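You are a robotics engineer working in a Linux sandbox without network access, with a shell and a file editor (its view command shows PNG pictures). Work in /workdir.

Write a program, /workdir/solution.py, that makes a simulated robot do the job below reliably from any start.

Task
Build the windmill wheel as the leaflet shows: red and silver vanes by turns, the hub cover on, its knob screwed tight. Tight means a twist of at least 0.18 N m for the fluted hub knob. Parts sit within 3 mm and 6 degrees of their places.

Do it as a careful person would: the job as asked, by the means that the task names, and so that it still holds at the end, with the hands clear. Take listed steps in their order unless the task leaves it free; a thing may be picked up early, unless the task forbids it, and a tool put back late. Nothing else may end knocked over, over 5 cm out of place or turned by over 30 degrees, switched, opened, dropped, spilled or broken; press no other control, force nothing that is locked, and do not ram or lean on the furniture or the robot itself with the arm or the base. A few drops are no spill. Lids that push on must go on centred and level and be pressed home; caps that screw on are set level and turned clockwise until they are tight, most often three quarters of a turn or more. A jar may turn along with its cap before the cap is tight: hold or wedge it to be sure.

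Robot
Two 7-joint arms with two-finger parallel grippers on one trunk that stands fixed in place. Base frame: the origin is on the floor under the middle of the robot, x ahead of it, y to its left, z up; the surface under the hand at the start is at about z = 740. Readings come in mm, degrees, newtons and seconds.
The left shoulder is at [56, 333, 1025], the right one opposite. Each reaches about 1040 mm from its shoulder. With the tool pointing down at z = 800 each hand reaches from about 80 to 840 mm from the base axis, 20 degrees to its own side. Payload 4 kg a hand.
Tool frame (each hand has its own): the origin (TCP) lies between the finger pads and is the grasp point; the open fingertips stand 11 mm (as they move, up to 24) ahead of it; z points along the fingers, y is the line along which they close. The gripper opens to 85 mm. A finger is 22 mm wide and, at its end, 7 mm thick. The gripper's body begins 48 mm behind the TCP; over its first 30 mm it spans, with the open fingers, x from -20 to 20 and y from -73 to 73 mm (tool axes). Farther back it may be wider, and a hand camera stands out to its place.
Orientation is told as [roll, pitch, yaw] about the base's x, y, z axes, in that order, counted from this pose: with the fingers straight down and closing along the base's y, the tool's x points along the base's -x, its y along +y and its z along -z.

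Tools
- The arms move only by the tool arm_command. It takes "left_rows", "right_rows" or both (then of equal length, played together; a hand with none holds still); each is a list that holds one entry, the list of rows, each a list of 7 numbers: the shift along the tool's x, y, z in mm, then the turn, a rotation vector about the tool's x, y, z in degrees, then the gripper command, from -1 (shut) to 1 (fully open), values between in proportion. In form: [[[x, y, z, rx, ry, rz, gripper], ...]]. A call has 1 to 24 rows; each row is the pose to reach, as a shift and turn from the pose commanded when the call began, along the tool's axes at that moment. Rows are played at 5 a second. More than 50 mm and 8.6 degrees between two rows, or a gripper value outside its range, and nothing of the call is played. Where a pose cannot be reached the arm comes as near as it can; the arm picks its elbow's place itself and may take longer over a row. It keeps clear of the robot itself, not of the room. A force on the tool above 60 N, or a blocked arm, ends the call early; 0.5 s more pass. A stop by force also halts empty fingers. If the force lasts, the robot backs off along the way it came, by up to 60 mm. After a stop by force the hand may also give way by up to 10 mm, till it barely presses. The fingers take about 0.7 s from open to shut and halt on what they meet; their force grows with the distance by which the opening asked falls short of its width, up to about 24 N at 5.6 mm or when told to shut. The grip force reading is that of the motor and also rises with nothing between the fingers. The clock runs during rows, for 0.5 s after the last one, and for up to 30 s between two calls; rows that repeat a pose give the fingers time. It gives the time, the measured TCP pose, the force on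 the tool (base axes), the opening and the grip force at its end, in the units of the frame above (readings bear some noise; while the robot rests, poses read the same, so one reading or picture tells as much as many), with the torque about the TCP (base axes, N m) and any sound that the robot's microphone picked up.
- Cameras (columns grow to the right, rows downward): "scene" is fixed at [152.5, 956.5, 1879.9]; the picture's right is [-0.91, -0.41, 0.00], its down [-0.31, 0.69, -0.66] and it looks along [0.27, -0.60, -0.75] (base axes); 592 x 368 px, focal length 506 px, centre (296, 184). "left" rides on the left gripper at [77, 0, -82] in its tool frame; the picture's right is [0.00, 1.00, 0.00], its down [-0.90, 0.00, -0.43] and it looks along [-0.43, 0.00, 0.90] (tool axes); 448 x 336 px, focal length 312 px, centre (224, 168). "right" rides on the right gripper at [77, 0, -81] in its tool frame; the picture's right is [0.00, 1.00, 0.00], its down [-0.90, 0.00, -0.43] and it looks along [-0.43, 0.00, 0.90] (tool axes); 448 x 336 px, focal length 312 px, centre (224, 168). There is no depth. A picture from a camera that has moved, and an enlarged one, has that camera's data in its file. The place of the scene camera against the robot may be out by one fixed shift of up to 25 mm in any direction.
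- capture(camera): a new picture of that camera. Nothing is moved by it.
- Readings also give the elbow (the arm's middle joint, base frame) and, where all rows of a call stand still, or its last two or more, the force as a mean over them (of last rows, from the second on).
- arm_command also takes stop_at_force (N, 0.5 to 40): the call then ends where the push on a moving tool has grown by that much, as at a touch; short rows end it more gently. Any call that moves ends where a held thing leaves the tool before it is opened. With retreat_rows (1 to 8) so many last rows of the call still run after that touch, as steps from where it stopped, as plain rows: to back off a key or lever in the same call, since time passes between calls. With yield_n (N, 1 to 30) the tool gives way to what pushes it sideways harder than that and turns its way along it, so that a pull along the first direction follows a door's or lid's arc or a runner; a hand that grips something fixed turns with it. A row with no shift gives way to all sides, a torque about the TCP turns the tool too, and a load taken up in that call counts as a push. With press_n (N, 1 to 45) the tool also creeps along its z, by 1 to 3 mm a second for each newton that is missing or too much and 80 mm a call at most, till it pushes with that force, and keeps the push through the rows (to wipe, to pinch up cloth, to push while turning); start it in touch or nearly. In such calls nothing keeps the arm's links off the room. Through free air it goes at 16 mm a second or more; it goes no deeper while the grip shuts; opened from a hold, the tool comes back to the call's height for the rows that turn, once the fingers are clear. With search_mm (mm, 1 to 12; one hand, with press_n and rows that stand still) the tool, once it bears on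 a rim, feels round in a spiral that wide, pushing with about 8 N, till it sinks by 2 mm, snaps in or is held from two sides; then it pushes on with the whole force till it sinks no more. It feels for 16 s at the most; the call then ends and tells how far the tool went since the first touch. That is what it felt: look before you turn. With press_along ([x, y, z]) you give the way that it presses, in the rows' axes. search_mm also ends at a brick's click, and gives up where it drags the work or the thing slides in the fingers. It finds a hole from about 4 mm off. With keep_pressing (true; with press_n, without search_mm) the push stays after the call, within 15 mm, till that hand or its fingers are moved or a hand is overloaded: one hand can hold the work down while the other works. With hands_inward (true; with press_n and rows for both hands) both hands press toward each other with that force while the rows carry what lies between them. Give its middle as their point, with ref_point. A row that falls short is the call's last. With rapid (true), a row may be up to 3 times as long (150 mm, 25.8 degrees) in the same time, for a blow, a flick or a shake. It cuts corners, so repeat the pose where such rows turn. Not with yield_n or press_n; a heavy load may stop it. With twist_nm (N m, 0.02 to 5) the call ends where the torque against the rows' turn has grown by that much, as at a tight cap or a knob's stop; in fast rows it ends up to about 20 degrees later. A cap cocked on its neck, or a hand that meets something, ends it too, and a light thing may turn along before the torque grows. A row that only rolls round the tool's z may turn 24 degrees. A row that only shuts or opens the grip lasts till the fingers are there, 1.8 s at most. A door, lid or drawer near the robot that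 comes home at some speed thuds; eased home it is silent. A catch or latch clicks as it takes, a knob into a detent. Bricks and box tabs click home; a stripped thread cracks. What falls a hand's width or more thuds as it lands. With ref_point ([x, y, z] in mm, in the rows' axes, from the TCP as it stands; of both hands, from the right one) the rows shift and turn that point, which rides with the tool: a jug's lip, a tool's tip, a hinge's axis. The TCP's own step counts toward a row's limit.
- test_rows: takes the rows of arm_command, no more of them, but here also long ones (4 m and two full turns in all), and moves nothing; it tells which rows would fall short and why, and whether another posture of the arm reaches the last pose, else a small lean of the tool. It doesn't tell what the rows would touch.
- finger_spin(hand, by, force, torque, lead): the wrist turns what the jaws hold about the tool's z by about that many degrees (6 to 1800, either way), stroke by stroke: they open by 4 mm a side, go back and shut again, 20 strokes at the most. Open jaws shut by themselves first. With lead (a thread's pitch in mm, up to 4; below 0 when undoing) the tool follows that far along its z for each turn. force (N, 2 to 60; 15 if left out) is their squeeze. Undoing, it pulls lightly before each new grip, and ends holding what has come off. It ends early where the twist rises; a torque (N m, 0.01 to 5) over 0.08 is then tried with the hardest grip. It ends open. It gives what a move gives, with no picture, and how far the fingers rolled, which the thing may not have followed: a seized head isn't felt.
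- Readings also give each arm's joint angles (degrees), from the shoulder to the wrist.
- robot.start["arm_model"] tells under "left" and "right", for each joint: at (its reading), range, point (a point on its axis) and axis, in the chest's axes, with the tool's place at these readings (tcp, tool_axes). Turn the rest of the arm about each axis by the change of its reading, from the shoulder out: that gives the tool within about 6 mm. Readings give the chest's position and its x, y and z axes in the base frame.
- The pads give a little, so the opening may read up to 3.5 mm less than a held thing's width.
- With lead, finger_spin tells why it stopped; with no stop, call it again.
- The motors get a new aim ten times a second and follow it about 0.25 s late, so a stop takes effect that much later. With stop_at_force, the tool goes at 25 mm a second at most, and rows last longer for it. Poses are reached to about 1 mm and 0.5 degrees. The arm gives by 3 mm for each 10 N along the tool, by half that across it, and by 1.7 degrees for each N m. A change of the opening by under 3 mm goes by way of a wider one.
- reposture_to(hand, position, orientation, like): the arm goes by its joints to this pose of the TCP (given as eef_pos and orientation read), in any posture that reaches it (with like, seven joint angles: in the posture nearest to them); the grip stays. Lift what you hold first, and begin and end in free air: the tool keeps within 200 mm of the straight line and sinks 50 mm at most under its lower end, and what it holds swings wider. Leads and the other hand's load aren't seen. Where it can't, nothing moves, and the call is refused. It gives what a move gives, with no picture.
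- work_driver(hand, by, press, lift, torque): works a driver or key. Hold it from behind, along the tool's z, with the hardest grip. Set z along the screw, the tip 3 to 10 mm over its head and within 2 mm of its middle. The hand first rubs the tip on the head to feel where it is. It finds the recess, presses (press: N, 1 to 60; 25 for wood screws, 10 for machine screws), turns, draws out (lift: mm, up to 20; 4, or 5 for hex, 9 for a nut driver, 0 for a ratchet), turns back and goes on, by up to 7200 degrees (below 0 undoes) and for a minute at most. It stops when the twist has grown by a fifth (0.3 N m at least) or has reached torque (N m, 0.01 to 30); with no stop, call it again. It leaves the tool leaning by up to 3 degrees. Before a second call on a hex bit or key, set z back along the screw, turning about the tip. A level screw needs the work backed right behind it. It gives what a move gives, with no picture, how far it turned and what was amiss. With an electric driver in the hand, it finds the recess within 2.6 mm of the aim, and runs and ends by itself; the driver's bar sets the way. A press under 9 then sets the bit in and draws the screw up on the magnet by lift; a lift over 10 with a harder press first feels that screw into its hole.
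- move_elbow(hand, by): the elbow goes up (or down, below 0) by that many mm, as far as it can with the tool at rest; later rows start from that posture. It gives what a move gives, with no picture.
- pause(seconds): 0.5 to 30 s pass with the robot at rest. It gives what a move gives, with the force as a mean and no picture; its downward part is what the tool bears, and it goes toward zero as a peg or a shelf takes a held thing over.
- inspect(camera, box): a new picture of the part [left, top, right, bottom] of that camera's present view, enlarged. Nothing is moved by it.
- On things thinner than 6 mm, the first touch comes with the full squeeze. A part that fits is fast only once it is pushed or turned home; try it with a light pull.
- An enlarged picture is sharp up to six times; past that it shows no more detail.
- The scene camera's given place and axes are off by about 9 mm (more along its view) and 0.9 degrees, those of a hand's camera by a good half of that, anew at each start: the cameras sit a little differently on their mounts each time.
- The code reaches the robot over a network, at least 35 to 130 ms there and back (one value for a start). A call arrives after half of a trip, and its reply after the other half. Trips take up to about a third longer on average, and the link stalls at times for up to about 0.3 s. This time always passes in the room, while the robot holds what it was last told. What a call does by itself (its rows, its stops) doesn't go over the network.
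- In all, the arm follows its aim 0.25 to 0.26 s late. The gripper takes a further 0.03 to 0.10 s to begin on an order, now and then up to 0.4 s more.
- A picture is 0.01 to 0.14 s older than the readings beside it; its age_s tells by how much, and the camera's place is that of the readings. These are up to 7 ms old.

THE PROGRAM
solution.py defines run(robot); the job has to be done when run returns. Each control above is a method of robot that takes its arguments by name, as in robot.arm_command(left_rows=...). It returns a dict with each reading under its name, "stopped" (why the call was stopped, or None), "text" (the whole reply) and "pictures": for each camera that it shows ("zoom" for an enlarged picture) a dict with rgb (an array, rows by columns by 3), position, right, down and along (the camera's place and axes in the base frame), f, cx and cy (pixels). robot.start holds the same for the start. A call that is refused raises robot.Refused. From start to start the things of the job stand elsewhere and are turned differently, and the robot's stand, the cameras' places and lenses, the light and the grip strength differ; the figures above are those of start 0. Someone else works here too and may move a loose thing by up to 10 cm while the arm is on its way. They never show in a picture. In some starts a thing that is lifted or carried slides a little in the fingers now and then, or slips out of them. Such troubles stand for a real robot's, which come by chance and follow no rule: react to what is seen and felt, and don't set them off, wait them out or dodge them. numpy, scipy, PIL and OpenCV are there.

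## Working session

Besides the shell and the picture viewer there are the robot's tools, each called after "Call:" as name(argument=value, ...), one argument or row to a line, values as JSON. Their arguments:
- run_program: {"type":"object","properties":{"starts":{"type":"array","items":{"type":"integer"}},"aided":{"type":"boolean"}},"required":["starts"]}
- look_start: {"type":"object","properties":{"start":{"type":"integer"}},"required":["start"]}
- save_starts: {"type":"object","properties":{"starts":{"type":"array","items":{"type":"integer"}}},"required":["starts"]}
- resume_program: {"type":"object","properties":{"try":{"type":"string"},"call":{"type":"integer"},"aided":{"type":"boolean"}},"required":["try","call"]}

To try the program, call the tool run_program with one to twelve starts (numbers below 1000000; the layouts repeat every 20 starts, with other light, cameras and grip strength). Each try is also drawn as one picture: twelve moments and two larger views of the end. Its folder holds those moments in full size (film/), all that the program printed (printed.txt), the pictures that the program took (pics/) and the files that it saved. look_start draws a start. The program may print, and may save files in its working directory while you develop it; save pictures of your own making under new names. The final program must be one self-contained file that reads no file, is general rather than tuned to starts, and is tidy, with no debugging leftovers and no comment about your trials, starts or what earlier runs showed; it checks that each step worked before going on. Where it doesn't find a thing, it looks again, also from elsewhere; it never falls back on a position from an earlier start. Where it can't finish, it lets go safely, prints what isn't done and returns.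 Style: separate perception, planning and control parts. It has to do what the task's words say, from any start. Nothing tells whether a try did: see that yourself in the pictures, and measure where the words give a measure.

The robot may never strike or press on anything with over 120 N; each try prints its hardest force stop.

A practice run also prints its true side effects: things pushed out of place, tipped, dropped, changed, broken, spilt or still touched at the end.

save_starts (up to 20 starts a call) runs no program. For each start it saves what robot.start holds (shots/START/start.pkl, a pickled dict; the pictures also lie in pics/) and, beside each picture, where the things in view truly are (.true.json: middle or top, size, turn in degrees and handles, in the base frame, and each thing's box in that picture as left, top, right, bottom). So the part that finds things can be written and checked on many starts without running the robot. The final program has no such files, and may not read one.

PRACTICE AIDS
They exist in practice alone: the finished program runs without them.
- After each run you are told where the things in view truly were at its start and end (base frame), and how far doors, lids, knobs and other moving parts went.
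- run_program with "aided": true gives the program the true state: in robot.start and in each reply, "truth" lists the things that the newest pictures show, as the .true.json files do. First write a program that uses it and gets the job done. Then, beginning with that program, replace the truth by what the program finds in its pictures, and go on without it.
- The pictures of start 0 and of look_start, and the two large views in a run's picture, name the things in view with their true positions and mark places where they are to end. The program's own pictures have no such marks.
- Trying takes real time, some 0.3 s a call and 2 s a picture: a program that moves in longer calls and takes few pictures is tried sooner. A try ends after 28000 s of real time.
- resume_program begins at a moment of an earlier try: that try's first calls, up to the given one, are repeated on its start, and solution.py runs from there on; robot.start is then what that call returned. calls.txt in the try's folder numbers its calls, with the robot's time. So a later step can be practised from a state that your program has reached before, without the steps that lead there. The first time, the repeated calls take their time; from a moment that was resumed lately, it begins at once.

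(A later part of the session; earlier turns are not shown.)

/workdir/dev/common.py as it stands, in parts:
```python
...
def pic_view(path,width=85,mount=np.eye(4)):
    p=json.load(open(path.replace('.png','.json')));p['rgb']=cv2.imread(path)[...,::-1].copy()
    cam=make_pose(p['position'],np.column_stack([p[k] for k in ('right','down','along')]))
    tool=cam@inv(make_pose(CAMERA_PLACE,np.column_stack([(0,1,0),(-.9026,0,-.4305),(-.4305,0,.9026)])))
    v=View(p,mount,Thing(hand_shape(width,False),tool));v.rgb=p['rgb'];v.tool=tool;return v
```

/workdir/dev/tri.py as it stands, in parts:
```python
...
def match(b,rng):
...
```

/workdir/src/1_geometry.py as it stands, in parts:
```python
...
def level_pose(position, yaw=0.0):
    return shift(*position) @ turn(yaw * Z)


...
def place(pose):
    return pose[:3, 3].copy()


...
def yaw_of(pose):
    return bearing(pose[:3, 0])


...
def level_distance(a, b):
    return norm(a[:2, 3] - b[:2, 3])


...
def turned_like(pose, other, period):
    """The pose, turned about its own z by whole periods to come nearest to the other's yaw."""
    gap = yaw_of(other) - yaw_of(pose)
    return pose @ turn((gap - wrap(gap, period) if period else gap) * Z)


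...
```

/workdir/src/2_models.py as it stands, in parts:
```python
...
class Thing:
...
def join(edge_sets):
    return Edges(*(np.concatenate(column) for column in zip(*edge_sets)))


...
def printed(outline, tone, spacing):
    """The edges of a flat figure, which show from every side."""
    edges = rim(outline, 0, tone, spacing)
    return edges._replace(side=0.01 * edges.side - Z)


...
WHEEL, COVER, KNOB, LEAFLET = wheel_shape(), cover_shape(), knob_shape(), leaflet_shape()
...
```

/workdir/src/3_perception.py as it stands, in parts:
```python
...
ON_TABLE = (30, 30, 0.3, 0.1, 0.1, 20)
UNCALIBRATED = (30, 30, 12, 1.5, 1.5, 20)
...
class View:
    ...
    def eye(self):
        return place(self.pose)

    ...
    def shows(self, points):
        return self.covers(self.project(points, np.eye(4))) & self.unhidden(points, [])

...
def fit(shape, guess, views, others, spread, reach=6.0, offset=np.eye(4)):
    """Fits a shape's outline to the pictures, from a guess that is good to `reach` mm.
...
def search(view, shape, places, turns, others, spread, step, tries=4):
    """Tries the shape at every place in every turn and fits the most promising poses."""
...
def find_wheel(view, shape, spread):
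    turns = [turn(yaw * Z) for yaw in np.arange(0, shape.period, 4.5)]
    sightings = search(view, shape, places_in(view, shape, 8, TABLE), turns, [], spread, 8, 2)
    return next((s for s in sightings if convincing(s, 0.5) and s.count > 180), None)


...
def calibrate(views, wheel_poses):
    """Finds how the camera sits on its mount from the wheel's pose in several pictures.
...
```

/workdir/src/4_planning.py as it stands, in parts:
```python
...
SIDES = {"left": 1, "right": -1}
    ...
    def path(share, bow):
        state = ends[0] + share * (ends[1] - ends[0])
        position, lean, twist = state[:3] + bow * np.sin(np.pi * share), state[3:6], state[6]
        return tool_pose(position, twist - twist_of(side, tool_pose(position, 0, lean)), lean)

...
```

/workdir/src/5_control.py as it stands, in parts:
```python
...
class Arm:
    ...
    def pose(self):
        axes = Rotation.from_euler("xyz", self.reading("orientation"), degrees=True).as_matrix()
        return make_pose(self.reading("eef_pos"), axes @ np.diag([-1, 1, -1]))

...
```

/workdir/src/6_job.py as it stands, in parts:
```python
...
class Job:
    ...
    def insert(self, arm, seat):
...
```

Call:
run_program(
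  starts=[3011,3012,3013,3014,3015,3016,3017,3018,3019,3020],
)

```text
start 3011: the program ran to its end; ended at 726 s after 344 calls; force stops 0; side effects: none; picture: runs/038_start3011/film.png
truly, at the start (base frame, mm): windmill wheel frame middle [715.0, -80.0, 771.0], turned -90.0 degrees; silver windmill vane middle [694.0, 383.0, 756.0], turned 75.0 degrees; red windmill vane middle [600.0, 177.0, 756.0], turned -5.0 degrees; silver windmill vane middle [607.0, 260.0, 756.0], turned -5.0 degrees; red windmill vane middle [666.0, -285.0, 756.0], turned 1.0 degrees; silver windmill vane middle [795.0, 378.0, 755.0], turned 91.0 degrees; red windmill vane middle [748.0, 224.0, 756.0], turned 1.0 degrees; silver windmill vane middle [741.0, -503.0, 756.0], turned 76.0 degrees; red windmill vane middle [667.0, -368.0, 756.0], turned 1.0 degrees; windmill hub cover middle [815.0, -367.0, 754.0], turned 1.0 degrees; fluted hub knob middle [874.0, 26.0, 752.0], turned -15.0 degrees; windmill parts tray middle [745.0, -367.0, 747.0], turned -89.0 degrees; windmill vane tray middle [685.0, 254.0, 747.0], turned -95.0 degrees
truly, at the end (base frame, mm): windmill wheel frame middle [713.0, -83.0, 771.0], turned -92.0 degrees; silver windmill vane middle [716.0, 7.0, 760.0], turned 88.0 degrees; red windmill vane middle [779.0, -22.0, 760.0], turned 42.0 degrees; silver windmill vane middle [802.0, -86.0, 760.0], turned -2.0 degrees; red windmill vane middle [651.0, -17.0, 760.0], turned 133.0 degrees; silver windmill vane middle [623.0, -80.0, 760.0], turned 179.0 degrees; red windmill vane middle [774.0, -148.0, 760.0], turned -47.0 degrees; silver windmill vane middle [710.0, -172.0, 760.0], turned -91.0 degrees; red windmill vane middle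 [647.0, -144.0, 760.0], turned -137.0 degrees; windmill hub cover middle [713.0, -83.0, 782.0], turned 18.0 degrees; fluted hub knob middle [713.0, -83.0, 804.0], turned -38.0 degrees; windmill parts tray middle [745.0, -367.0, 747.0], turned -89.0 degrees; windmill vane tray middle [685.0, 254.0, 747.0], turned -95.0 degrees
The windmill wheel is built and its knob is tight.

start 3012: the program ran to its end; ended at 781 s after 349 calls; force stops 0; side effects: none; picture: runs/038_start3012/film.png
truly, at the start (base frame, mm): windmill wheel frame middle [720.0, -82.0, 771.0], turned -93.0 degrees; silver windmill vane middle [601.0, 404.0, 752.0], turned 144.0 degrees; red windmill vane middle [617.0, 138.0, 756.0], turned -6.0 degrees; silver windmill vane middle [606.0, 256.0, 756.0], turned 97.0 degrees; red windmill vane middle [535.0, -247.0, 752.0], turned 84.0 degrees; silver windmill vane middle [780.0, 289.0, 756.0], turned -6.0 degrees; red windmill vane middle [771.0, 206.0, 756.0], turned -6.0 degrees; silver windmill vane middle [610.0, -470.0, 756.0], turned -7.0 degrees; red windmill vane middle [620.0, -387.0, 756.0], turned -7.0 degrees; windmill hub cover middle [745.0, -443.0, 754.0], turned -6.0 degrees; fluted hub knob middle [757.0, 132.0, 756.0], turned -76.0 degrees; windmill vane tray middle [703.0, 213.0, 747.0], turned -96.0 degrees; windmill parts tray middle [697.0, -396.0, 747.0], turned -97.0 degrees
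truly, at the end (base frame, mm): windmill wheel frame middle [710.0, -96.0, 771.0], turned -100.0 degrees; silver windmill vane middle [621.0, -81.0, 760.0], turned 170.0 degrees; red windmill vane middle [784.0, -46.0, 760.0], turned 34.0 degrees; silver windmill vane middle [726.0, -8.0, 760.0], turned 80.0 degrees; red windmill vane middle [659.0, -23.0, 760.0], turned 125.0 degrees; silver windmill vane middle [798.0, -113.0, 760.0], turned -11.0 degrees; red windmill vane middle [761.0, -170.0, 760.0], turned -55.0 degrees; silver windmill vane middle [694.0, -185.0, 760.0], turned -100.0 degrees; red windmill vane middle [637.0, -148.0, 760.0], turned -144.0 degrees; windmill hub cover middle [710.0, -97.0, 782.0], turned 24.0 degrees; fluted hub knob middle [710.0, -96.0, 804.0], turned -133.0 degrees; windmill parts tray middle [697.0, -396.0, 747.0], turned -97.0 degrees
The windmill wheel is built and its knob is tight.

start 3013: the program ran to its end; ended at 757 s after 340 calls; force stops 0; side effects: none; picture: runs/038_start3013/film.png
truly, at the start (base frame, mm): windmill wheel frame middle [637.0, -107.0, 771.0], turned 172.0 degrees; silver windmill vane middle [694.0, 406.0, 754.0], turned 84.0 degrees; red windmill vane middle [639.0, 177.0, 756.0], turned -78.0 degrees; silver windmill vane middle [579.0, 310.0, 756.0], turned 65.0 degrees; red windmill vane middle [629.0, -355.0, 756.0], turned -5.0 degrees; silver windmill vane middle [794.0, 425.0, 754.0], turned 89.0 degrees; red windmill vane middle [768.0, 256.0, 756.0], turned 9.0 degrees; silver windmill vane middle [657.0, -595.0, 755.0], turned -109.0 degrees; red windmill vane middle [604.0, -453.0, 756.0], turned -19.0 degrees; windmill hub cover middle [770.0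, -451.0, 754.0], turned -5.0 degrees; fluted hub knob middle [834.0, 187.0, 756.0], turned -57.0 degrees; windmill vane tray middle [700.0, 245.0, 747.0], turned -81.0 degrees; windmill parts tray middle [700.0, -445.0, 747.0], turned -95.0 degrees
truly, at the end (base frame, mm): windmill wheel frame middle [632.0, -117.0, 771.0], turned 169.0 degrees; silver windmill vane middle [649.0, -29.0, 760.0], turned 79.0 degrees; red windmill vane middle [557.0, -167.0, 760.0], turned -146.0 degrees; silver windmill vane middle [544.0, -100.0, 760.0], turned 170.0 degrees; red windmill vane middle [707.0, -67.0, 760.0], turned 34.0 degrees; silver windmill vane middle [720.0, -135.0, 760.0], turned -12.0 degrees; red windmill vane middle [582.0, -43.0, 760.0], turned 124.0 degrees; silver windmill vane middle [614.0, -205.0, 760.0], turned -101.0 degrees; red windmill vane middle [681.0, -192.0, 760.0], turned -57.0 degrees; windmill hub cover middle [632.0, -118.0, 782.0], turned 12.0 degrees; fluted hub knob middle [632.0, -117.0, 804.0], turned -135.0 degrees; windmill parts tray middle [700.0, -445.0, 747.0], turned -95.0 degrees
The windmill wheel is built and its knob is tight.

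start 3014: the program ran to its end; ended at 732 s after 357 calls; force stops 0; side effects: none; picture: runs/038_start3014/film.png
truly, at the start (base frame, mm): windmill wheel frame middle [586.0, -19.0, 771.0], turned 16.0 degrees; silver windmill vane middle [449.0, 489.0, 754.0], turned 107.0 degrees; red windmill vane middle [467.0, 251.0, 756.0], turned 0.0 degrees; silver windmill vane middle [467.0, 335.0, 756.0], turned 0.0 degrees; red windmill vane middle [543.0, -256.0, 756.0], turned 175.0 degrees; silver windmill vane middle [597.0, 448.0, 756.0], turned 0.0 degrees; red windmill vane middle [614.0, 335.0, 756.0], turned 0.0 degrees; silver windmill vane middle [484.0, -496.0, 754.0], turned -98.0 degrees; red windmill vane middle [492.0, -333.0, 756.0], turned -5.0 degrees; windmill hub cover middle [636.0, -393.0, 754.0], turned 101.0 degrees; fluted hub knob middle [566.0, 247.0, 756.0], turned 161.0 degrees; windmill vane tray middle [545.0, 335.0, 747.0], turned -90.0 degrees; windmill parts tray middle [570.0, -340.0, 747.0], turned -95.0 degrees; windmill leaflet middle [879.0, 55.0, 873.0], turned -89.0 degrees
truly, at the end (base frame, mm): windmill wheel frame middle [584.0, -22.0, 771.0], turned 14.0 degrees; silver windmill vane middle [672.0, 0.0, 760.0], turned 14.0 degrees; red windmill vane middle [538.0, -99.0, 760.0], turned -121.0 degrees; silver windmill vane middle [606.0, -109.0, 760.0], turned -76.0 degrees; red windmill vane middle [630.0, 55.0, 760.0], turned 59.0 degrees; silver windmill vane middle [497.0, -44.0, 760.0], turned -166.0 degrees; red windmill vane middle [661.0, -68.0, 760.0], turned -31.0 degrees; silver windmill vane middle [563.0, 65.0, 760.0], turned 104.0 degrees; red windmill vane middle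 [507.0, 24.0, 760.0], turned 149.0 degrees; windmill hub cover middle [585.0, -23.0, 782.0], turned 140.0 degrees; fluted hub knob middle [584.0, -22.0, 804.0], turned 115.0 degrees; windmill vane tray middle [545.0, 335.0, 747.0], turned -90.0 degrees; windmill parts tray middle [570.0, -340.0, 747.0], turned -95.0 degrees
The windmill wheel is built and its knob is tight.

start 3015: the program ran to its end; ended at 772 s after 335 calls; force stops 0; side effects: none; picture: runs/038_start3015/film.png
truly, at the start (base frame, mm): windmill wheel frame middle [554.0, 83.0, 771.0], turned -179.0 degrees; silver windmill vane middle [480.0, 492.0, 757.0], turned -176.0 degrees; red windmill vane middle [553.0, 273.0, 756.0], turned 16.0 degrees; silver windmill vane middle [518.0, 376.0, 756.0], turned 2.0 degrees; red windmill vane middle [495.0, -131.0, 756.0], turned -66.0 degrees; silver windmill vane middle [698.0, 586.0, 752.0], turned 151.0 degrees; red windmill vane middle [665.0, 382.0, 756.0], turned 2.0 degrees; silver windmill vane middle [487.0, -369.0, 756.0], turned 86.0 degrees; red windmill vane middle [513.0, -246.0, 756.0], turned 1.0 degrees; windmill hub cover middle [677.0, -263.0, 754.0], turned -5.0 degrees; fluted hub knob middle [729.0, 290.0, 756.0], turned -122.0 degrees; windmill vane tray middle [596.0, 379.0, 747.0], turned -88.0 degrees; windmill parts tray middle [592.0, -245.0, 747.0], turned -89.0 degrees
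truly, at the end (base frame, mm): windmill wheel frame middle [549.0, 57.0, 771.0], turned 178.0 degrees; silver windmill vane middle [545.0, -32.0, 760.0], turned -92.0 degrees; red windmill vane middle [615.0, 119.0, 760.0], turned 43.0 degrees; silver windmill vane middle [639.0, 54.0, 760.0], turned -2.0 degrees; red windmill vane middle [610.0, -8.0, 760.0], turned -47.0 degrees; silver windmill vane middle [459.0, 61.0, 760.0], turned 177.0 degrees; red windmill vane middle [483.0, -3.0, 760.0], turned -137.0 degrees; silver windmill vane middle [552.0, 147.0, 760.0], turned 88.0 degrees; red windmill vane middle [488.0, 123.0, 760.0], turned 133.0 degrees; windmill hub cover middle [549.0, 57.0, 782.0], turned 42.0 degrees; fluted hub knob middle [549.0, 57.0, 804.0], turned 147.0 degrees; windmill vane tray middle [596.0, 379.0, 747.0], turned -88.0 degrees; windmill parts tray middle [592.0, -245.0, 747.0], turned -89.0 degrees
The windmill wheel is built and its knob is tight.

start 3016: the program ran to its end; ended at 745 s after 344 calls; force stops 0; side effects: none; picture: runs/038_start3016/film.png
truly, at the start (base frame, mm): windmill wheel frame middle [566.0, 43.0, 771.0], turned -173.0 degrees; silver windmill vane middle [536.0, 455.0, 756.0], turned -3.0 degrees; red windmill vane middle [526.0, 288.0, 756.0], turned -3.0 degrees; silver windmill vane middle [531.0, 372.0, 756.0], turned -3.0 degrees; red windmill vane middle [510.0, -173.0, 756.0], turned -2.0 degrees; silver windmill vane middle [682.0, 446.0, 756.0], turned -3.0 degrees; red windmill vane middle [676.0, 329.0, 756.0], turned -32.0 degrees; silver windmill vane middle [506.0, -340.0, 756.0], turned -2.0 degrees; red windmill vane middle [508.0, -256.0, 756.0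], turned -2.0 degrees; windmill hub cover middle [661.0, -227.0, 754.0], turned 11.0 degrees; fluted hub knob middle [748.0, 116.0, 752.0], turned 76.0 degrees; windmill parts tray middle [586.0, -259.0, 747.0], turned -92.0 degrees; windmill vane tray middle [609.0, 367.0, 747.0], turned -93.0 degrees
truly, at the end (base frame, mm): windmill wheel frame middle [561.0, 33.0, 771.0], turned -173.0 degrees; silver windmill vane middle [573.0, -56.0, 760.0], turned -82.0 degrees; red windmill vane middle [506.0, -38.0, 760.0], turned -128.0 degrees; silver windmill vane middle [650.0, 45.0, 760.0], turned 8.0 degrees; red windmill vane middle [632.0, -21.0, 760.0], turned -37.0 degrees; silver windmill vane middle [472.0, 20.0, 760.0], turned -171.0 degrees; red windmill vane middle [616.0, 104.0, 760.0], turned 52.0 degrees; silver windmill vane middle [550.0, 122.0, 760.0], turned 97.0 degrees; red windmill vane middle [490.0, 88.0, 760.0], turned 142.0 degrees; windmill hub cover middle [562.0, 33.0, 782.0], turned 30.0 degrees; fluted hub knob middle [561.0, 33.0, 804.0], turned 18.0 degrees; windmill vane tray middle [609.0, 367.0, 747.0], turned -93.0 degrees; windmill parts tray middle [586.0, -259.0, 747.0], turned -92.0 degrees
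Setback: the silver vane does not lie where it was seen before
The windmill wheel is built and its knob is tight.

start 3017: the program ran to its end; ended at 710 s after 333 calls; force stops 0; side effects: none; picture: runs/038_start3017/film.png
truly, at the start (base frame, mm): windmill wheel frame middle [620.0, -22.0, 771.0], turned -91.0 degrees; silver windmill vane middle [517.0, 419.0, 756.0], turned 0.0 degrees; red windmill vane middle [608.0, 183.0, 754.0], turned -179.0 degrees; silver windmill vane middle [517.0, 335.0, 756.0], turned 0.0 degrees; red windmill vane middle [563.0, -239.0, 756.0], turned -18.0 degrees; silver windmill vane middle [664.0, 419.0, 756.0], turned 0.0 degrees; red windmill vane middle [664.0, 335.0, 756.0], turned 0.0 degrees; silver windmill vane middle [512.0, -398.0, 756.0], turned -18.0 degrees; red windmill vane middle [537.0, -318.0, 756.0], turned -18.0 degrees; windmill hub cover middle [700.0, -309.0, 754.0], turned 177.0 degrees; fluted hub knob middle [708.0, 151.0, 752.0], turned 32.0 degrees; windmill vane tray middle [595.0, 335.0, 747.0], turned -90.0 degrees; windmill parts tray middle [612.0, -342.0, 747.0], turned -108.0 degrees; windmill leaflet middle [936.0, 131.0, 873.0], turned -103.0 degrees
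truly, at the end (base frame, mm): windmill wheel frame middle [615.0, -24.0, 771.0], turned -95.0 degrees; silver windmill vane middle [622.0, 65.0, 760.0], turned 86.0 degrees; red windmill vane middle [684.0, 33.0, 760.0], turned 40.0 degrees; silver windmill vane middle [526.0, -17.0, 760.0], turned 175.0 degrees; red windmill vane middle [673.0, -93.0, 760.0], turned -51.0 degrees; silver windmill vane middle [608.0, -114.0, 760.0], turned -95.0 degrees; red windmill vane middle [547.0, -82.0, 760.0], turned -140.0 degrees; silver windmill vane middle [705.0, -33.0, 760.0], turned -6.0 degrees; red windmill vane middle [557.0, 44.0, 760.0], turned 131.0 degrees; windmill hub cover middle [615.0, -25.0, 782.0], turned -162.0 degrees; fluted hub knob middle [615.0, -24.0, 804.0], turned -38.0 degrees; windmill vane tray middle [595.0, 336.0, 747.0], turned -90.0 degrees; windmill parts tray middle [612.0, -342.0, 747.0], turned -108.0 degrees
The windmill wheel is built and its knob is tight.

start 3018: the program ran to its end; ended at 771 s after 339 calls; force stops 0; side effects: none; picture: runs/038_start3018/film.png
truly, at the start (base frame, mm): windmill wheel frame middle [520.0, 125.0, 771.0], turned -97.0 degrees; silver windmill vane middle [489.0, 501.0, 756.0], turned 4.0 degrees; red windmill vane middle [500.0, 334.0, 756.0], turned 4.0 degrees; silver windmill vane middle [495.0, 417.0, 756.0], turned 4.0 degrees; red windmill vane middle [531.0, -92.0, 755.0], turned 60.0 degrees; silver windmill vane middle [636.0, 510.0, 756.0], turned 4.0 degrees; red windmill vane middle [641.0, 427.0, 756.0], turned 4.0 degrees; silver windmill vane middle [445.0, -372.0, 756.0], turned 144.0 degrees; red windmill vane middle [472.0, -249.0,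 756.0], turned 3.0 degrees; windmill hub cover middle [627.0, -259.0, 754.0], turned 78.0 degrees; fluted hub knob middle [703.0, 354.0, 756.0], turned -109.0 degrees; windmill vane tray middle [573.0, 422.0, 747.0], turned -86.0 degrees; windmill parts tray middle [550.0, -245.0, 747.0], turned -87.0 degrees
truly, at the end (base frame, mm): windmill wheel frame middle [521.0, 116.0, 771.0], turned -99.0 degrees; silver windmill vane middle [536.0, 205.0, 760.0], turned 81.0 degrees; red windmill vane middle [448.0, 64.0, 760.0], turned -145.0 degrees; silver windmill vane middle [610.0, 102.0, 760.0], turned -9.0 degrees; red windmill vane middle [469.0, 189.0, 760.0], turned 125.0 degrees; silver windmill vane middle [506.0, 28.0, 760.0], turned -100.0 degrees; red windmill vane middle [594.0, 169.0, 760.0], turned 36.0 degrees; silver windmill vane middle [432.0, 132.0, 760.0], turned 170.0 degrees; red windmill vane middle [573.0, 43.0, 760.0], turned -55.0 degrees; windmill hub cover middle [521.0, 117.0, 782.0], turned 96.0 degrees; fluted hub knob middle [521.0, 116.0, 804.0], turned -133.0 degrees; windmill vane tray middle [573.0, 422.0, 747.0], turned -86.0 degrees; windmill parts tray middle [550.0, -245.0, 747.0], turned -87.0 degrees
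The windmill wheel is built and its knob is tight.

start 3019: the program ran to its end; ended at 775 s after 345 calls; force stops 0; side effects: none; picture: runs/038_start3019/film.png
truly, at the start (base frame, mm): windmill wheel frame middle [473.0, 137.0, 771.0], turned -93.0 degrees; silver windmill vane middle [458.0, 564.0, 756.0], turned -4.0 degrees; red windmill vane middle [440.0, 385.0, 756.0], turned 0.0 degrees; silver windmill vane middle [451.0, 480.0, 756.0], turned -4.0 degrees; red windmill vane middle [377.0, -85.0, 756.0], turned 96.0 degrees; silver windmill vane middle [654.0, 623.0, 754.0], turned 103.0 degrees; red windmill vane middle [598.0, 469.0, 756.0], turned -4.0 degrees; silver windmill vane middle [359.0, -317.0, 756.0], turned 84.0 degrees; red windmill vane middle [402.0, -205.0, 756.0], turned 3.0 degrees; windmill hub cover middle [538.0, -169.0, 754.0], turned 96.0 degrees; fluted hub knob middle [621.0, 398.0, 756.0], turned -71.0 degrees; windmill vane tray middle [529.0, 474.0, 747.0], turned -94.0 degrees; windmill parts tray middle [480.0, -200.0, 747.0], turned -87.0 degrees
truly, at the end (base frame, mm): windmill wheel frame middle [468.0, 131.0, 771.0], turned -98.0 degrees; silver windmill vane middle [557.0, 119.0, 760.0], turned -8.0 degrees; red windmill vane middle [396.0, 77.0, 760.0], turned -143.0 degrees; silver windmill vane middle [481.0, 220.0, 760.0], turned 81.0 degrees; red windmill vane middle [414.0, 203.0, 760.0], turned 127.0 degrees; silver windmill vane middle [455.0, 42.0, 760.0], turned -98.0 degrees; red windmill vane middle [522.0, 60.0, 760.0], turned -53.0 degrees; silver windmill vane middle [379.0, 144.0, 760.0], turned 172.0 degrees; red windmill vane middle [540.0, 185.0,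 760.0], turned 36.0 degrees; windmill hub cover middle [468.0, 131.0, 782.0], turned 116.0 degrees; fluted hub knob middle [468.0, 131.0, 804.0], turned -133.0 degrees; windmill vane tray middle [529.0, 474.0, 747.0], turned -94.0 degrees; windmill parts tray middle [480.0, -200.0, 747.0], turned -87.0 degrees
Setback: the red vane does not lie where it was seen before
The windmill wheel is built and its knob is tight.

start 3020: the program ran to its end; ended at 530 s after 259 calls; force stops 0; side effects: none; picture: runs/038_start3020/film.png
truly, at the start (base frame, mm): windmill wheel frame middle [579.0, 12.0, 771.0], turned -84.0 degrees; silver windmill vane middle [562.0, 466.0, 755.0], turned 120.0 degrees; red windmill vane middle [517.0, 251.0, 756.0], turned 0.0 degrees; silver windmill vane middle [517.0, 335.0, 756.0], turned 0.0 degrees; red windmill vane middle [581.0, -204.0, 757.0], turned 156.0 degrees; silver windmill vane middle [742.0, 431.0, 756.0], turned -178.0 degrees; red windmill vane middle [664.0, 335.0, 756.0], turned 0.0 degrees; silver windmill vane middle [493.0, -433.0, 756.0], turned 61.0 degrees; red windmill vane middle [501.0, -309.0, 756.0], turned 0.0 degrees; windmill hub cover middle [733.0, -327.0, 755.0], turned 90.0 degrees; fluted hub knob middle [645.0, 187.0, 754.0], turned -113.0 degrees; windmill parts tray middle [580.0, -308.0, 747.0], turned -90.0 degrees; windmill vane tray middle [595.0, 335.0, 747.0], turned -90.0 degrees
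truly, at the end (base frame, mm): windmill wheel frame middle [572.0, 4.0, 771.0], turned -84.0 degrees; silver windmill vane middle [661.0, 13.0, 760.0], turned 6.0 degrees; red windmill vane middle [516.0, -66.0, 760.0], turned -129.0 degrees; silver windmill vane middle [582.0, -85.0, 760.0], turned -83.0 degrees; red windmill vane middle [503.0, 61.0, 760.0], turned 141.0 degrees; silver windmill vane middle [483.0, -5.0, 760.0], turned -174.0 degrees; red windmill vane middle [642.0, -53.0, 760.0], turned -38.0 degrees; silver windmill vane middle [563.0, 93.0, 760.0], turned 96.0 degrees; red windmill vane middle [629.0, 73.0, 760.0], turned 50.0 degrees; windmill hub cover middle [731.0, -329.0, 755.0], turned 89.0 degrees; fluted hub knob middle [645.0, 187.0, 754.0], turned -113.0 degrees; windmill vane tray middle [595.0, 335.0, 747.0], turned -90.0 degrees; windmill parts tray middle [578.0, -308.0, 747.0], turned -91.0 degrees
Setback: the red vane does not lie where it was seen before
Setback: the hub cover is caught on something
Setback: the hub cover is caught on something
Setback: the hub cover is caught on something
Not done: the hub cover; setting the knob on; screwing the knob tight; the last check
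```

```bash
cd /workdir && cat > dev/drift.py <<'E'
import sys
sys.path.insert(0,'/workdir/dev')
from common import *
d=sys.argv[1]+'/pics/';F=sorted(f for f in glob.glob(d+'*.png') if not os.path.basename(f).startswith('000'));M={}
for side in SIDES:
    mount=np.eye(4);vs=[];ps=[];W=None
    for f in [f for f in F[:10] if side in f][-4:]:
        v=pic_view(f);v.pose=v.reported@mount
        s=find_wheel(v,WHEEL,UNCALIBRATED)
        if s:
            W=s.pose if W is None else W
            vs.append(v);ps.append(turned_like(s.pose,W,45));mount,w,e=calibrate(vs,ps)
    M[side]=mount
for f in F[13:]:
    side='left' if 'left' in f else 'right';v=pic_view(f,40,M[side])
    if v.shows(Thing(WHEEL,w).points).mean()<.3: continue
    s=max((fit(WHEEL,w,[v],[],ON_TABLE,r) for r in (3,10,16)),key=lambda s:s.support)
    if s.support>.13:
        if level_distance(s.pose,w)>1.8: print(os.path.basename(f),f'{s.support:.2f}',(place(s.pose)-place(w))[:2],place(s.pose)[:2])
        w=level_pose((*s.pose[:2,3],740),yaw_of(s.pose))
print(' '.join(os.path.basename(f)[:5] for f in F[13:]))
E
python dev/drift.py runs/038_start3015; awk 'NR>1 && $2-p>7 {printf "%s:%s(%.0f) ", $1,$2,$2-p} {p=$2}' runs/038_start3015/calls.txt
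```

```text
068_left.png 0.77 [-0.96 -1.55] [551.85  81.54]
094_right.png 0.71 [ 3.83 -4.32] [556.72  77.44]
145_left.png 0.64 [-4.81 -3.17] [551.16  74.06]
190_left.png 0.49 [-2.24 -2.89] [547.88  69.69]
213_right.png 0.46 [-1.21 -2.51] [547.71  67.46]
261_right.png 0.30 [ 0.84 -6.14] [548.91  61.53]
284_left.png 0.29 [ 0.85 -4.35] [548.58  56.63]
043_l 045_l 057_l 068_l 072_r 074_r 084_r 094_r 098_l 100_l 109_l 119_l 121_l 123_l 135_l 145_l 147_l 149_l 158_l 167_l 169_l 172_l 180_l 190_l 193_r 195_r 204_r 213_r 216_l 218_l 227_l 236_l 238_l 241_r 243_r 252_r 261_r 265_l 267_l 275_l 284_l 287_r 290_r 294_r 379_r 382_l
31:73.1(9) 69:159.1(18) 112:254.3(18) 152:335.9(18) 173:388.6(17) 239:518.6(17) 
```

View /workdir/runs/038_start3015/film.png

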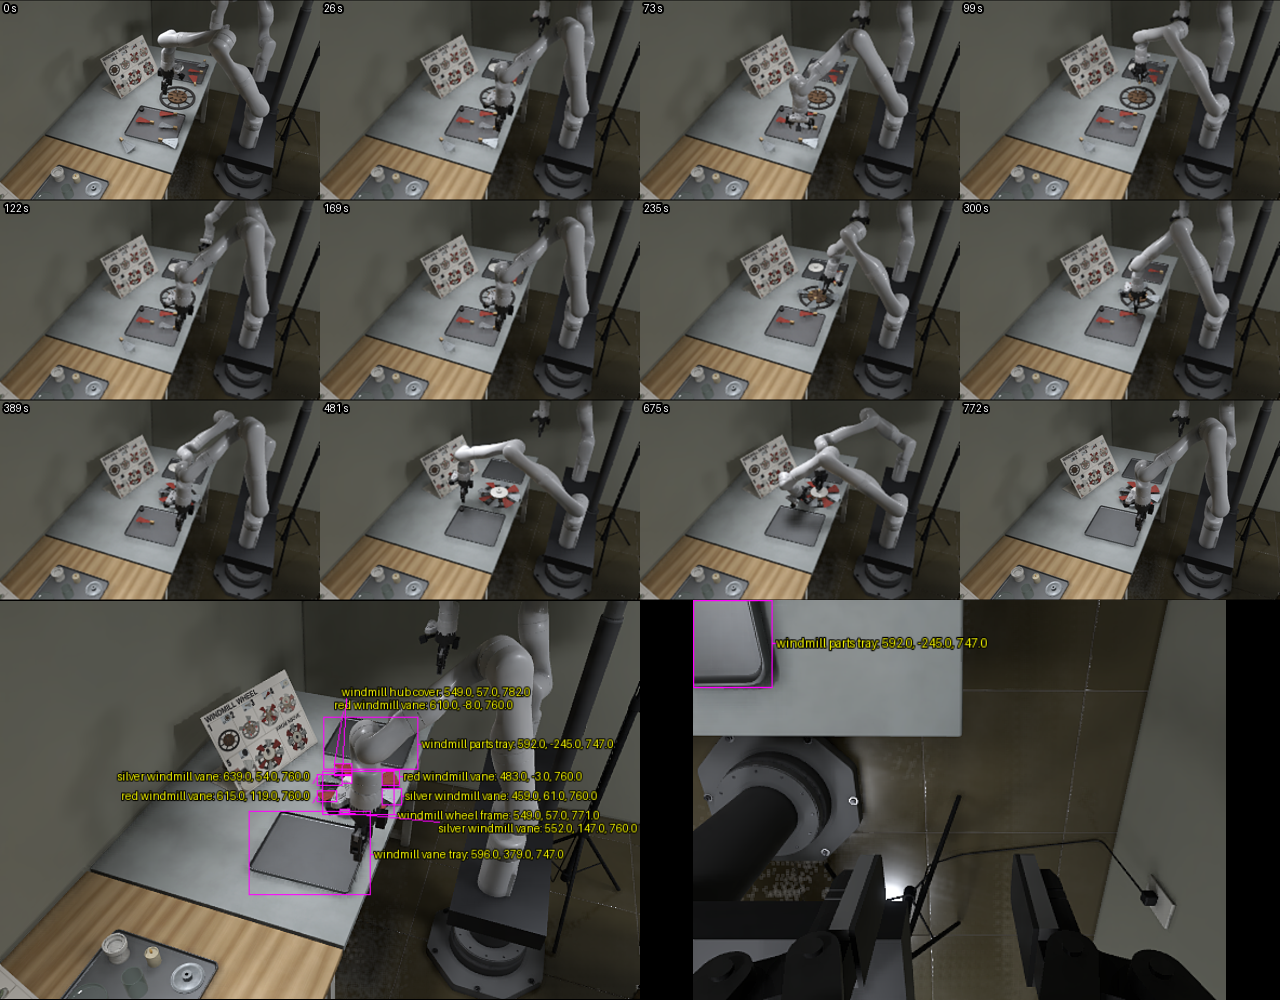

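```bash
cd /workdir && for r in 027 029 030 035 038; do printf "$r: "; for d in runs/${r}_*; do awk 'NR>40 && $2-p>14 && $3=="s" && $4=="arm_command" && q=="arm_command" {n++} {p=$2;q=$4} END{printf "%d ", n}' $d/calls.txt; done; echo; done; for r in 027 030; do grep -c wiggle_in runs/${r}_*/printed.txt | cut -d: -f2 | tr '\n' ' '; echo; done; grep -E "HOME|<insert|wiggle" runs/037_start3002/printed.txt | grep -vE "view|let_go|rise" | sed -E 's/ +/ /g; s/ sw[0-9]+ q\[[^]]*\]//; s/stopped in row ([0-9]+).*/STOP\1/' | cut -c1-150
```

```text
027: 1 2 0 4 3 2 5 1 0 1 4 2 
029: 1 0 2 2 1 1 3 1 0 1 
030: 1 1 1 1 0 2 1 3 2 3 2 
035: 2 5 5 3 3 5 3 2 4 3 
038: 2 3 4 1 5 4 2 6 4 3 
6 9 1 7 7 8 8 5 8 7 8 8 
4 4 5 5 2 5 5 8 7 7 6 
[2] 321s r move<line_up<insert n3 [563.8 58.3 863.4] f139 l0 w13.7 F[ 1.1 -3. 3.3] T-0.01
[27] 370s l move<line_up<insert n3 [526.9 83.4 860.5] f-138 l20 w14.2 F[-0.8 -0.5 -0.3] T0.01
 HOME [525.29 83.77 788.05]
[29] 371s l move<insert<carry_out n2 [526.1 84.2 860.3] f-138 l21 w14.2 F[ 0.4 -0.9 -0.2] T0.04
[30] 374s l feel_toward<insert<carry_out n13 [525.2 84.5 801.9] f-138 l21 w14.2 F[-0.5 -0.2 -0.4] T0.02
[31] 376s l feel_toward<insert<carry_out n9 [525.3 84.7 787.7] f-138 l21 w14.2 F[-1.2 -0.1 0.4] T-0.01 STOP7
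[60] 430s r move<line_up<insert n3 [597.2 150.3 864.4] f42 l10 w13.7 F[ 0.8 -0.5 -1.2] T-0.02
 HOME [595.32 147.24 788.47]
[62] 431s r move<insert<carry_out n2 [596.4 148.1 864.8] f42 l11 w13.7 F[ 0.2 -0.1 -0.4] T-0.01
[63] 434s r feel_toward<insert<carry_out n14 [595.7 146.8 800.2] f42 l11 w13.7 F[ 0.6 -0.3 -0.7] T-0.02
[64] 436s r feel_toward<insert<carry_out n9 [595.2 147.3 794. ] f42 l11 w13.7 F[-0.7 0.4 -0.6] T0.02 STOP5
[65] 454s r press<wiggle_in<insert n10 [597. 144.1 788.2] f42 l11 w13.7 F[0.4 3.1 6.3] T-0.02 the right tool went since the first touch: [1.7, -3.1, -
[84] 486s l move<line_up<insert n3 [597.1 83.8 862.1] f-49 l0 w13.9 F[-0.3 0.1 0.1] T0.0
 HOME [598.54 83.48 783.72]
[86] 487s l move<insert<carry_out n2 [598.6 84.3 863.9] f-48 l0 w13.9 F[-0.3 0.1 0.2] T-0.03
[87] 491s l feel_toward<insert<carry_out n15 [597.3 84.4 797. ] f-48 l0 w13.9 F[ 0.8 -0.4 0.3] T0.0
[88] 492s l move<centre_on<insert n2 [598.9 83.2 797.6] f-48 l0 w13.9 F[0.1 0.6 0.3] T-0.02
[89] 493s l feel_toward<insert<carry_out n9 [598.7 83.6 788.7] f-48 l0 w13.9 F[-0.3 0.7 0.6] T0.0 STOP6
[90] 511s l press<wiggle_in<insert n10 [595.3 80.7 783.3] f-49 l0 w13.9 F[3.5 0. 6.3] T0.01 the left tool went since the first touch: [-2.9, -3.2, -0.
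[106] 538s r move<line_up<insert n3 [535.3 149.8 859.9] f131 l0 w14.0 F[ 0. 0.1 -0.7] T0.05
 HOME [537.28 149.5 783.55]
[108] 540s r move<insert<carry_out n2 [537.5 150.1 859.7] f131 l0 w14.0 F[ 0.3 -0.3 -1.1] T-0.03
[109] 543s r feel_toward<insert<carry_out n14 [536.7 150.9 795.8] f131 l1 w14.0 F[ 0.9 0.4 -0.3] T0.01
[110] 544s r move<centre_on<insert n2 [537. 148.8 796.8] f131 l0 w14.0 F[ 0. -0.5 -0.2] T0.0
[111] 546s r feel_toward<insert<carry_out n9 [536.8 149.1 789.8] f131 l0 w14.0 F[-1.2 0.7 0.5] T0.02 STOP5
[112] 549s r press<wiggle_in<insert n10 [536.6 147.7 784.3] f131 l1 w14.0 F[-0.7 -0.5 0.2] T0.01 the right tool went since the first touch: [-0.3, -1.
```

```bash
cd /workdir && cat > dev/wig.py <<'E'
import re,glob,sys,collections
out=collections.defaultdict(list)
for r in sys.argv[1:]:
  for f in sorted(glob.glob(f'/workdir/runs/{r}*/printed.txt')):
    home=z=t=None;cur=None
    for l in open(f):
        if m:=re.search(r'FIT measure_load \S+ (\w+ ?\w*) \[',l): shape=m[1].split()[-1]
        if m:=re.search(r'HOME \[(.*?)\]',l): home=float(m[1].split()[2]);cur=[];out[shape].append(cur)
        if m:=re.match(r'\[\d+\] (\d+)s . (\S+) n\d+ \[(.*?)\]',l):
            nz,nt=float(m[3].split()[2]),int(m[1])
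            if m[2].startswith('press') and 'insert' in m[2]:
                if not cur: cur.append(f'{z-home:.1f}')
                cur.append(f'{"L" if nt-t>13 else ">"}{nz-home:.1f}')
            z,t=nz,nt
for s,v in out.items(): print(s,len(v),'inserts;',' '.join(sorted(''.join(c) for c in v if c)))
E
python dev/wig.py 030
```

```text
vane 88 inserts; 2.9>-3.5 3.3>-2.2 3.5>-4.6 3.9>-1.6 3.9L-1.1 3.9L-1.5 4.1>-1.9 4.8>-1.2 4.9L-0.4 5.1>-0.6 5.1>-1.1 5.1>-2.1 5.1>-3.1 5.2>-0.5 5.2>-0.6 5.2>-0.9 5.2L-0.1 5.3>-0.0 5.3>-0.4 5.4>-0.1 5.4>0.0 5.5L-0.1 5.7>-0.3 5.8>-0.1 5.8L0.9 5.9>-0.5 5.9>0.5 6.1L0.4 6.3>0.6 6.4>-1.7 6.4L0.6 6.5>-0.3 6.6L1.0 6.7>1.1 6.9>1.3 7.1L1.7 7.2L1.5 7.3>1.6 7.5>1.1 7.9L1.5 8.0>0.6 8.0L2.3 8.1>0.0 8.1>1.9 8.1>2.6 9.7>2.1
cover 11 inserts; 18.2>-0.7 18.2>0.0 18.7>0.5 18.8>0.0 30.6>0.4 31.2>0.0 31.4>0.4 31.6>0.4
knob 12 inserts; 1.9L-2.2 2.5L-3.9 3.0L-1.9 3.0L-2.5
```

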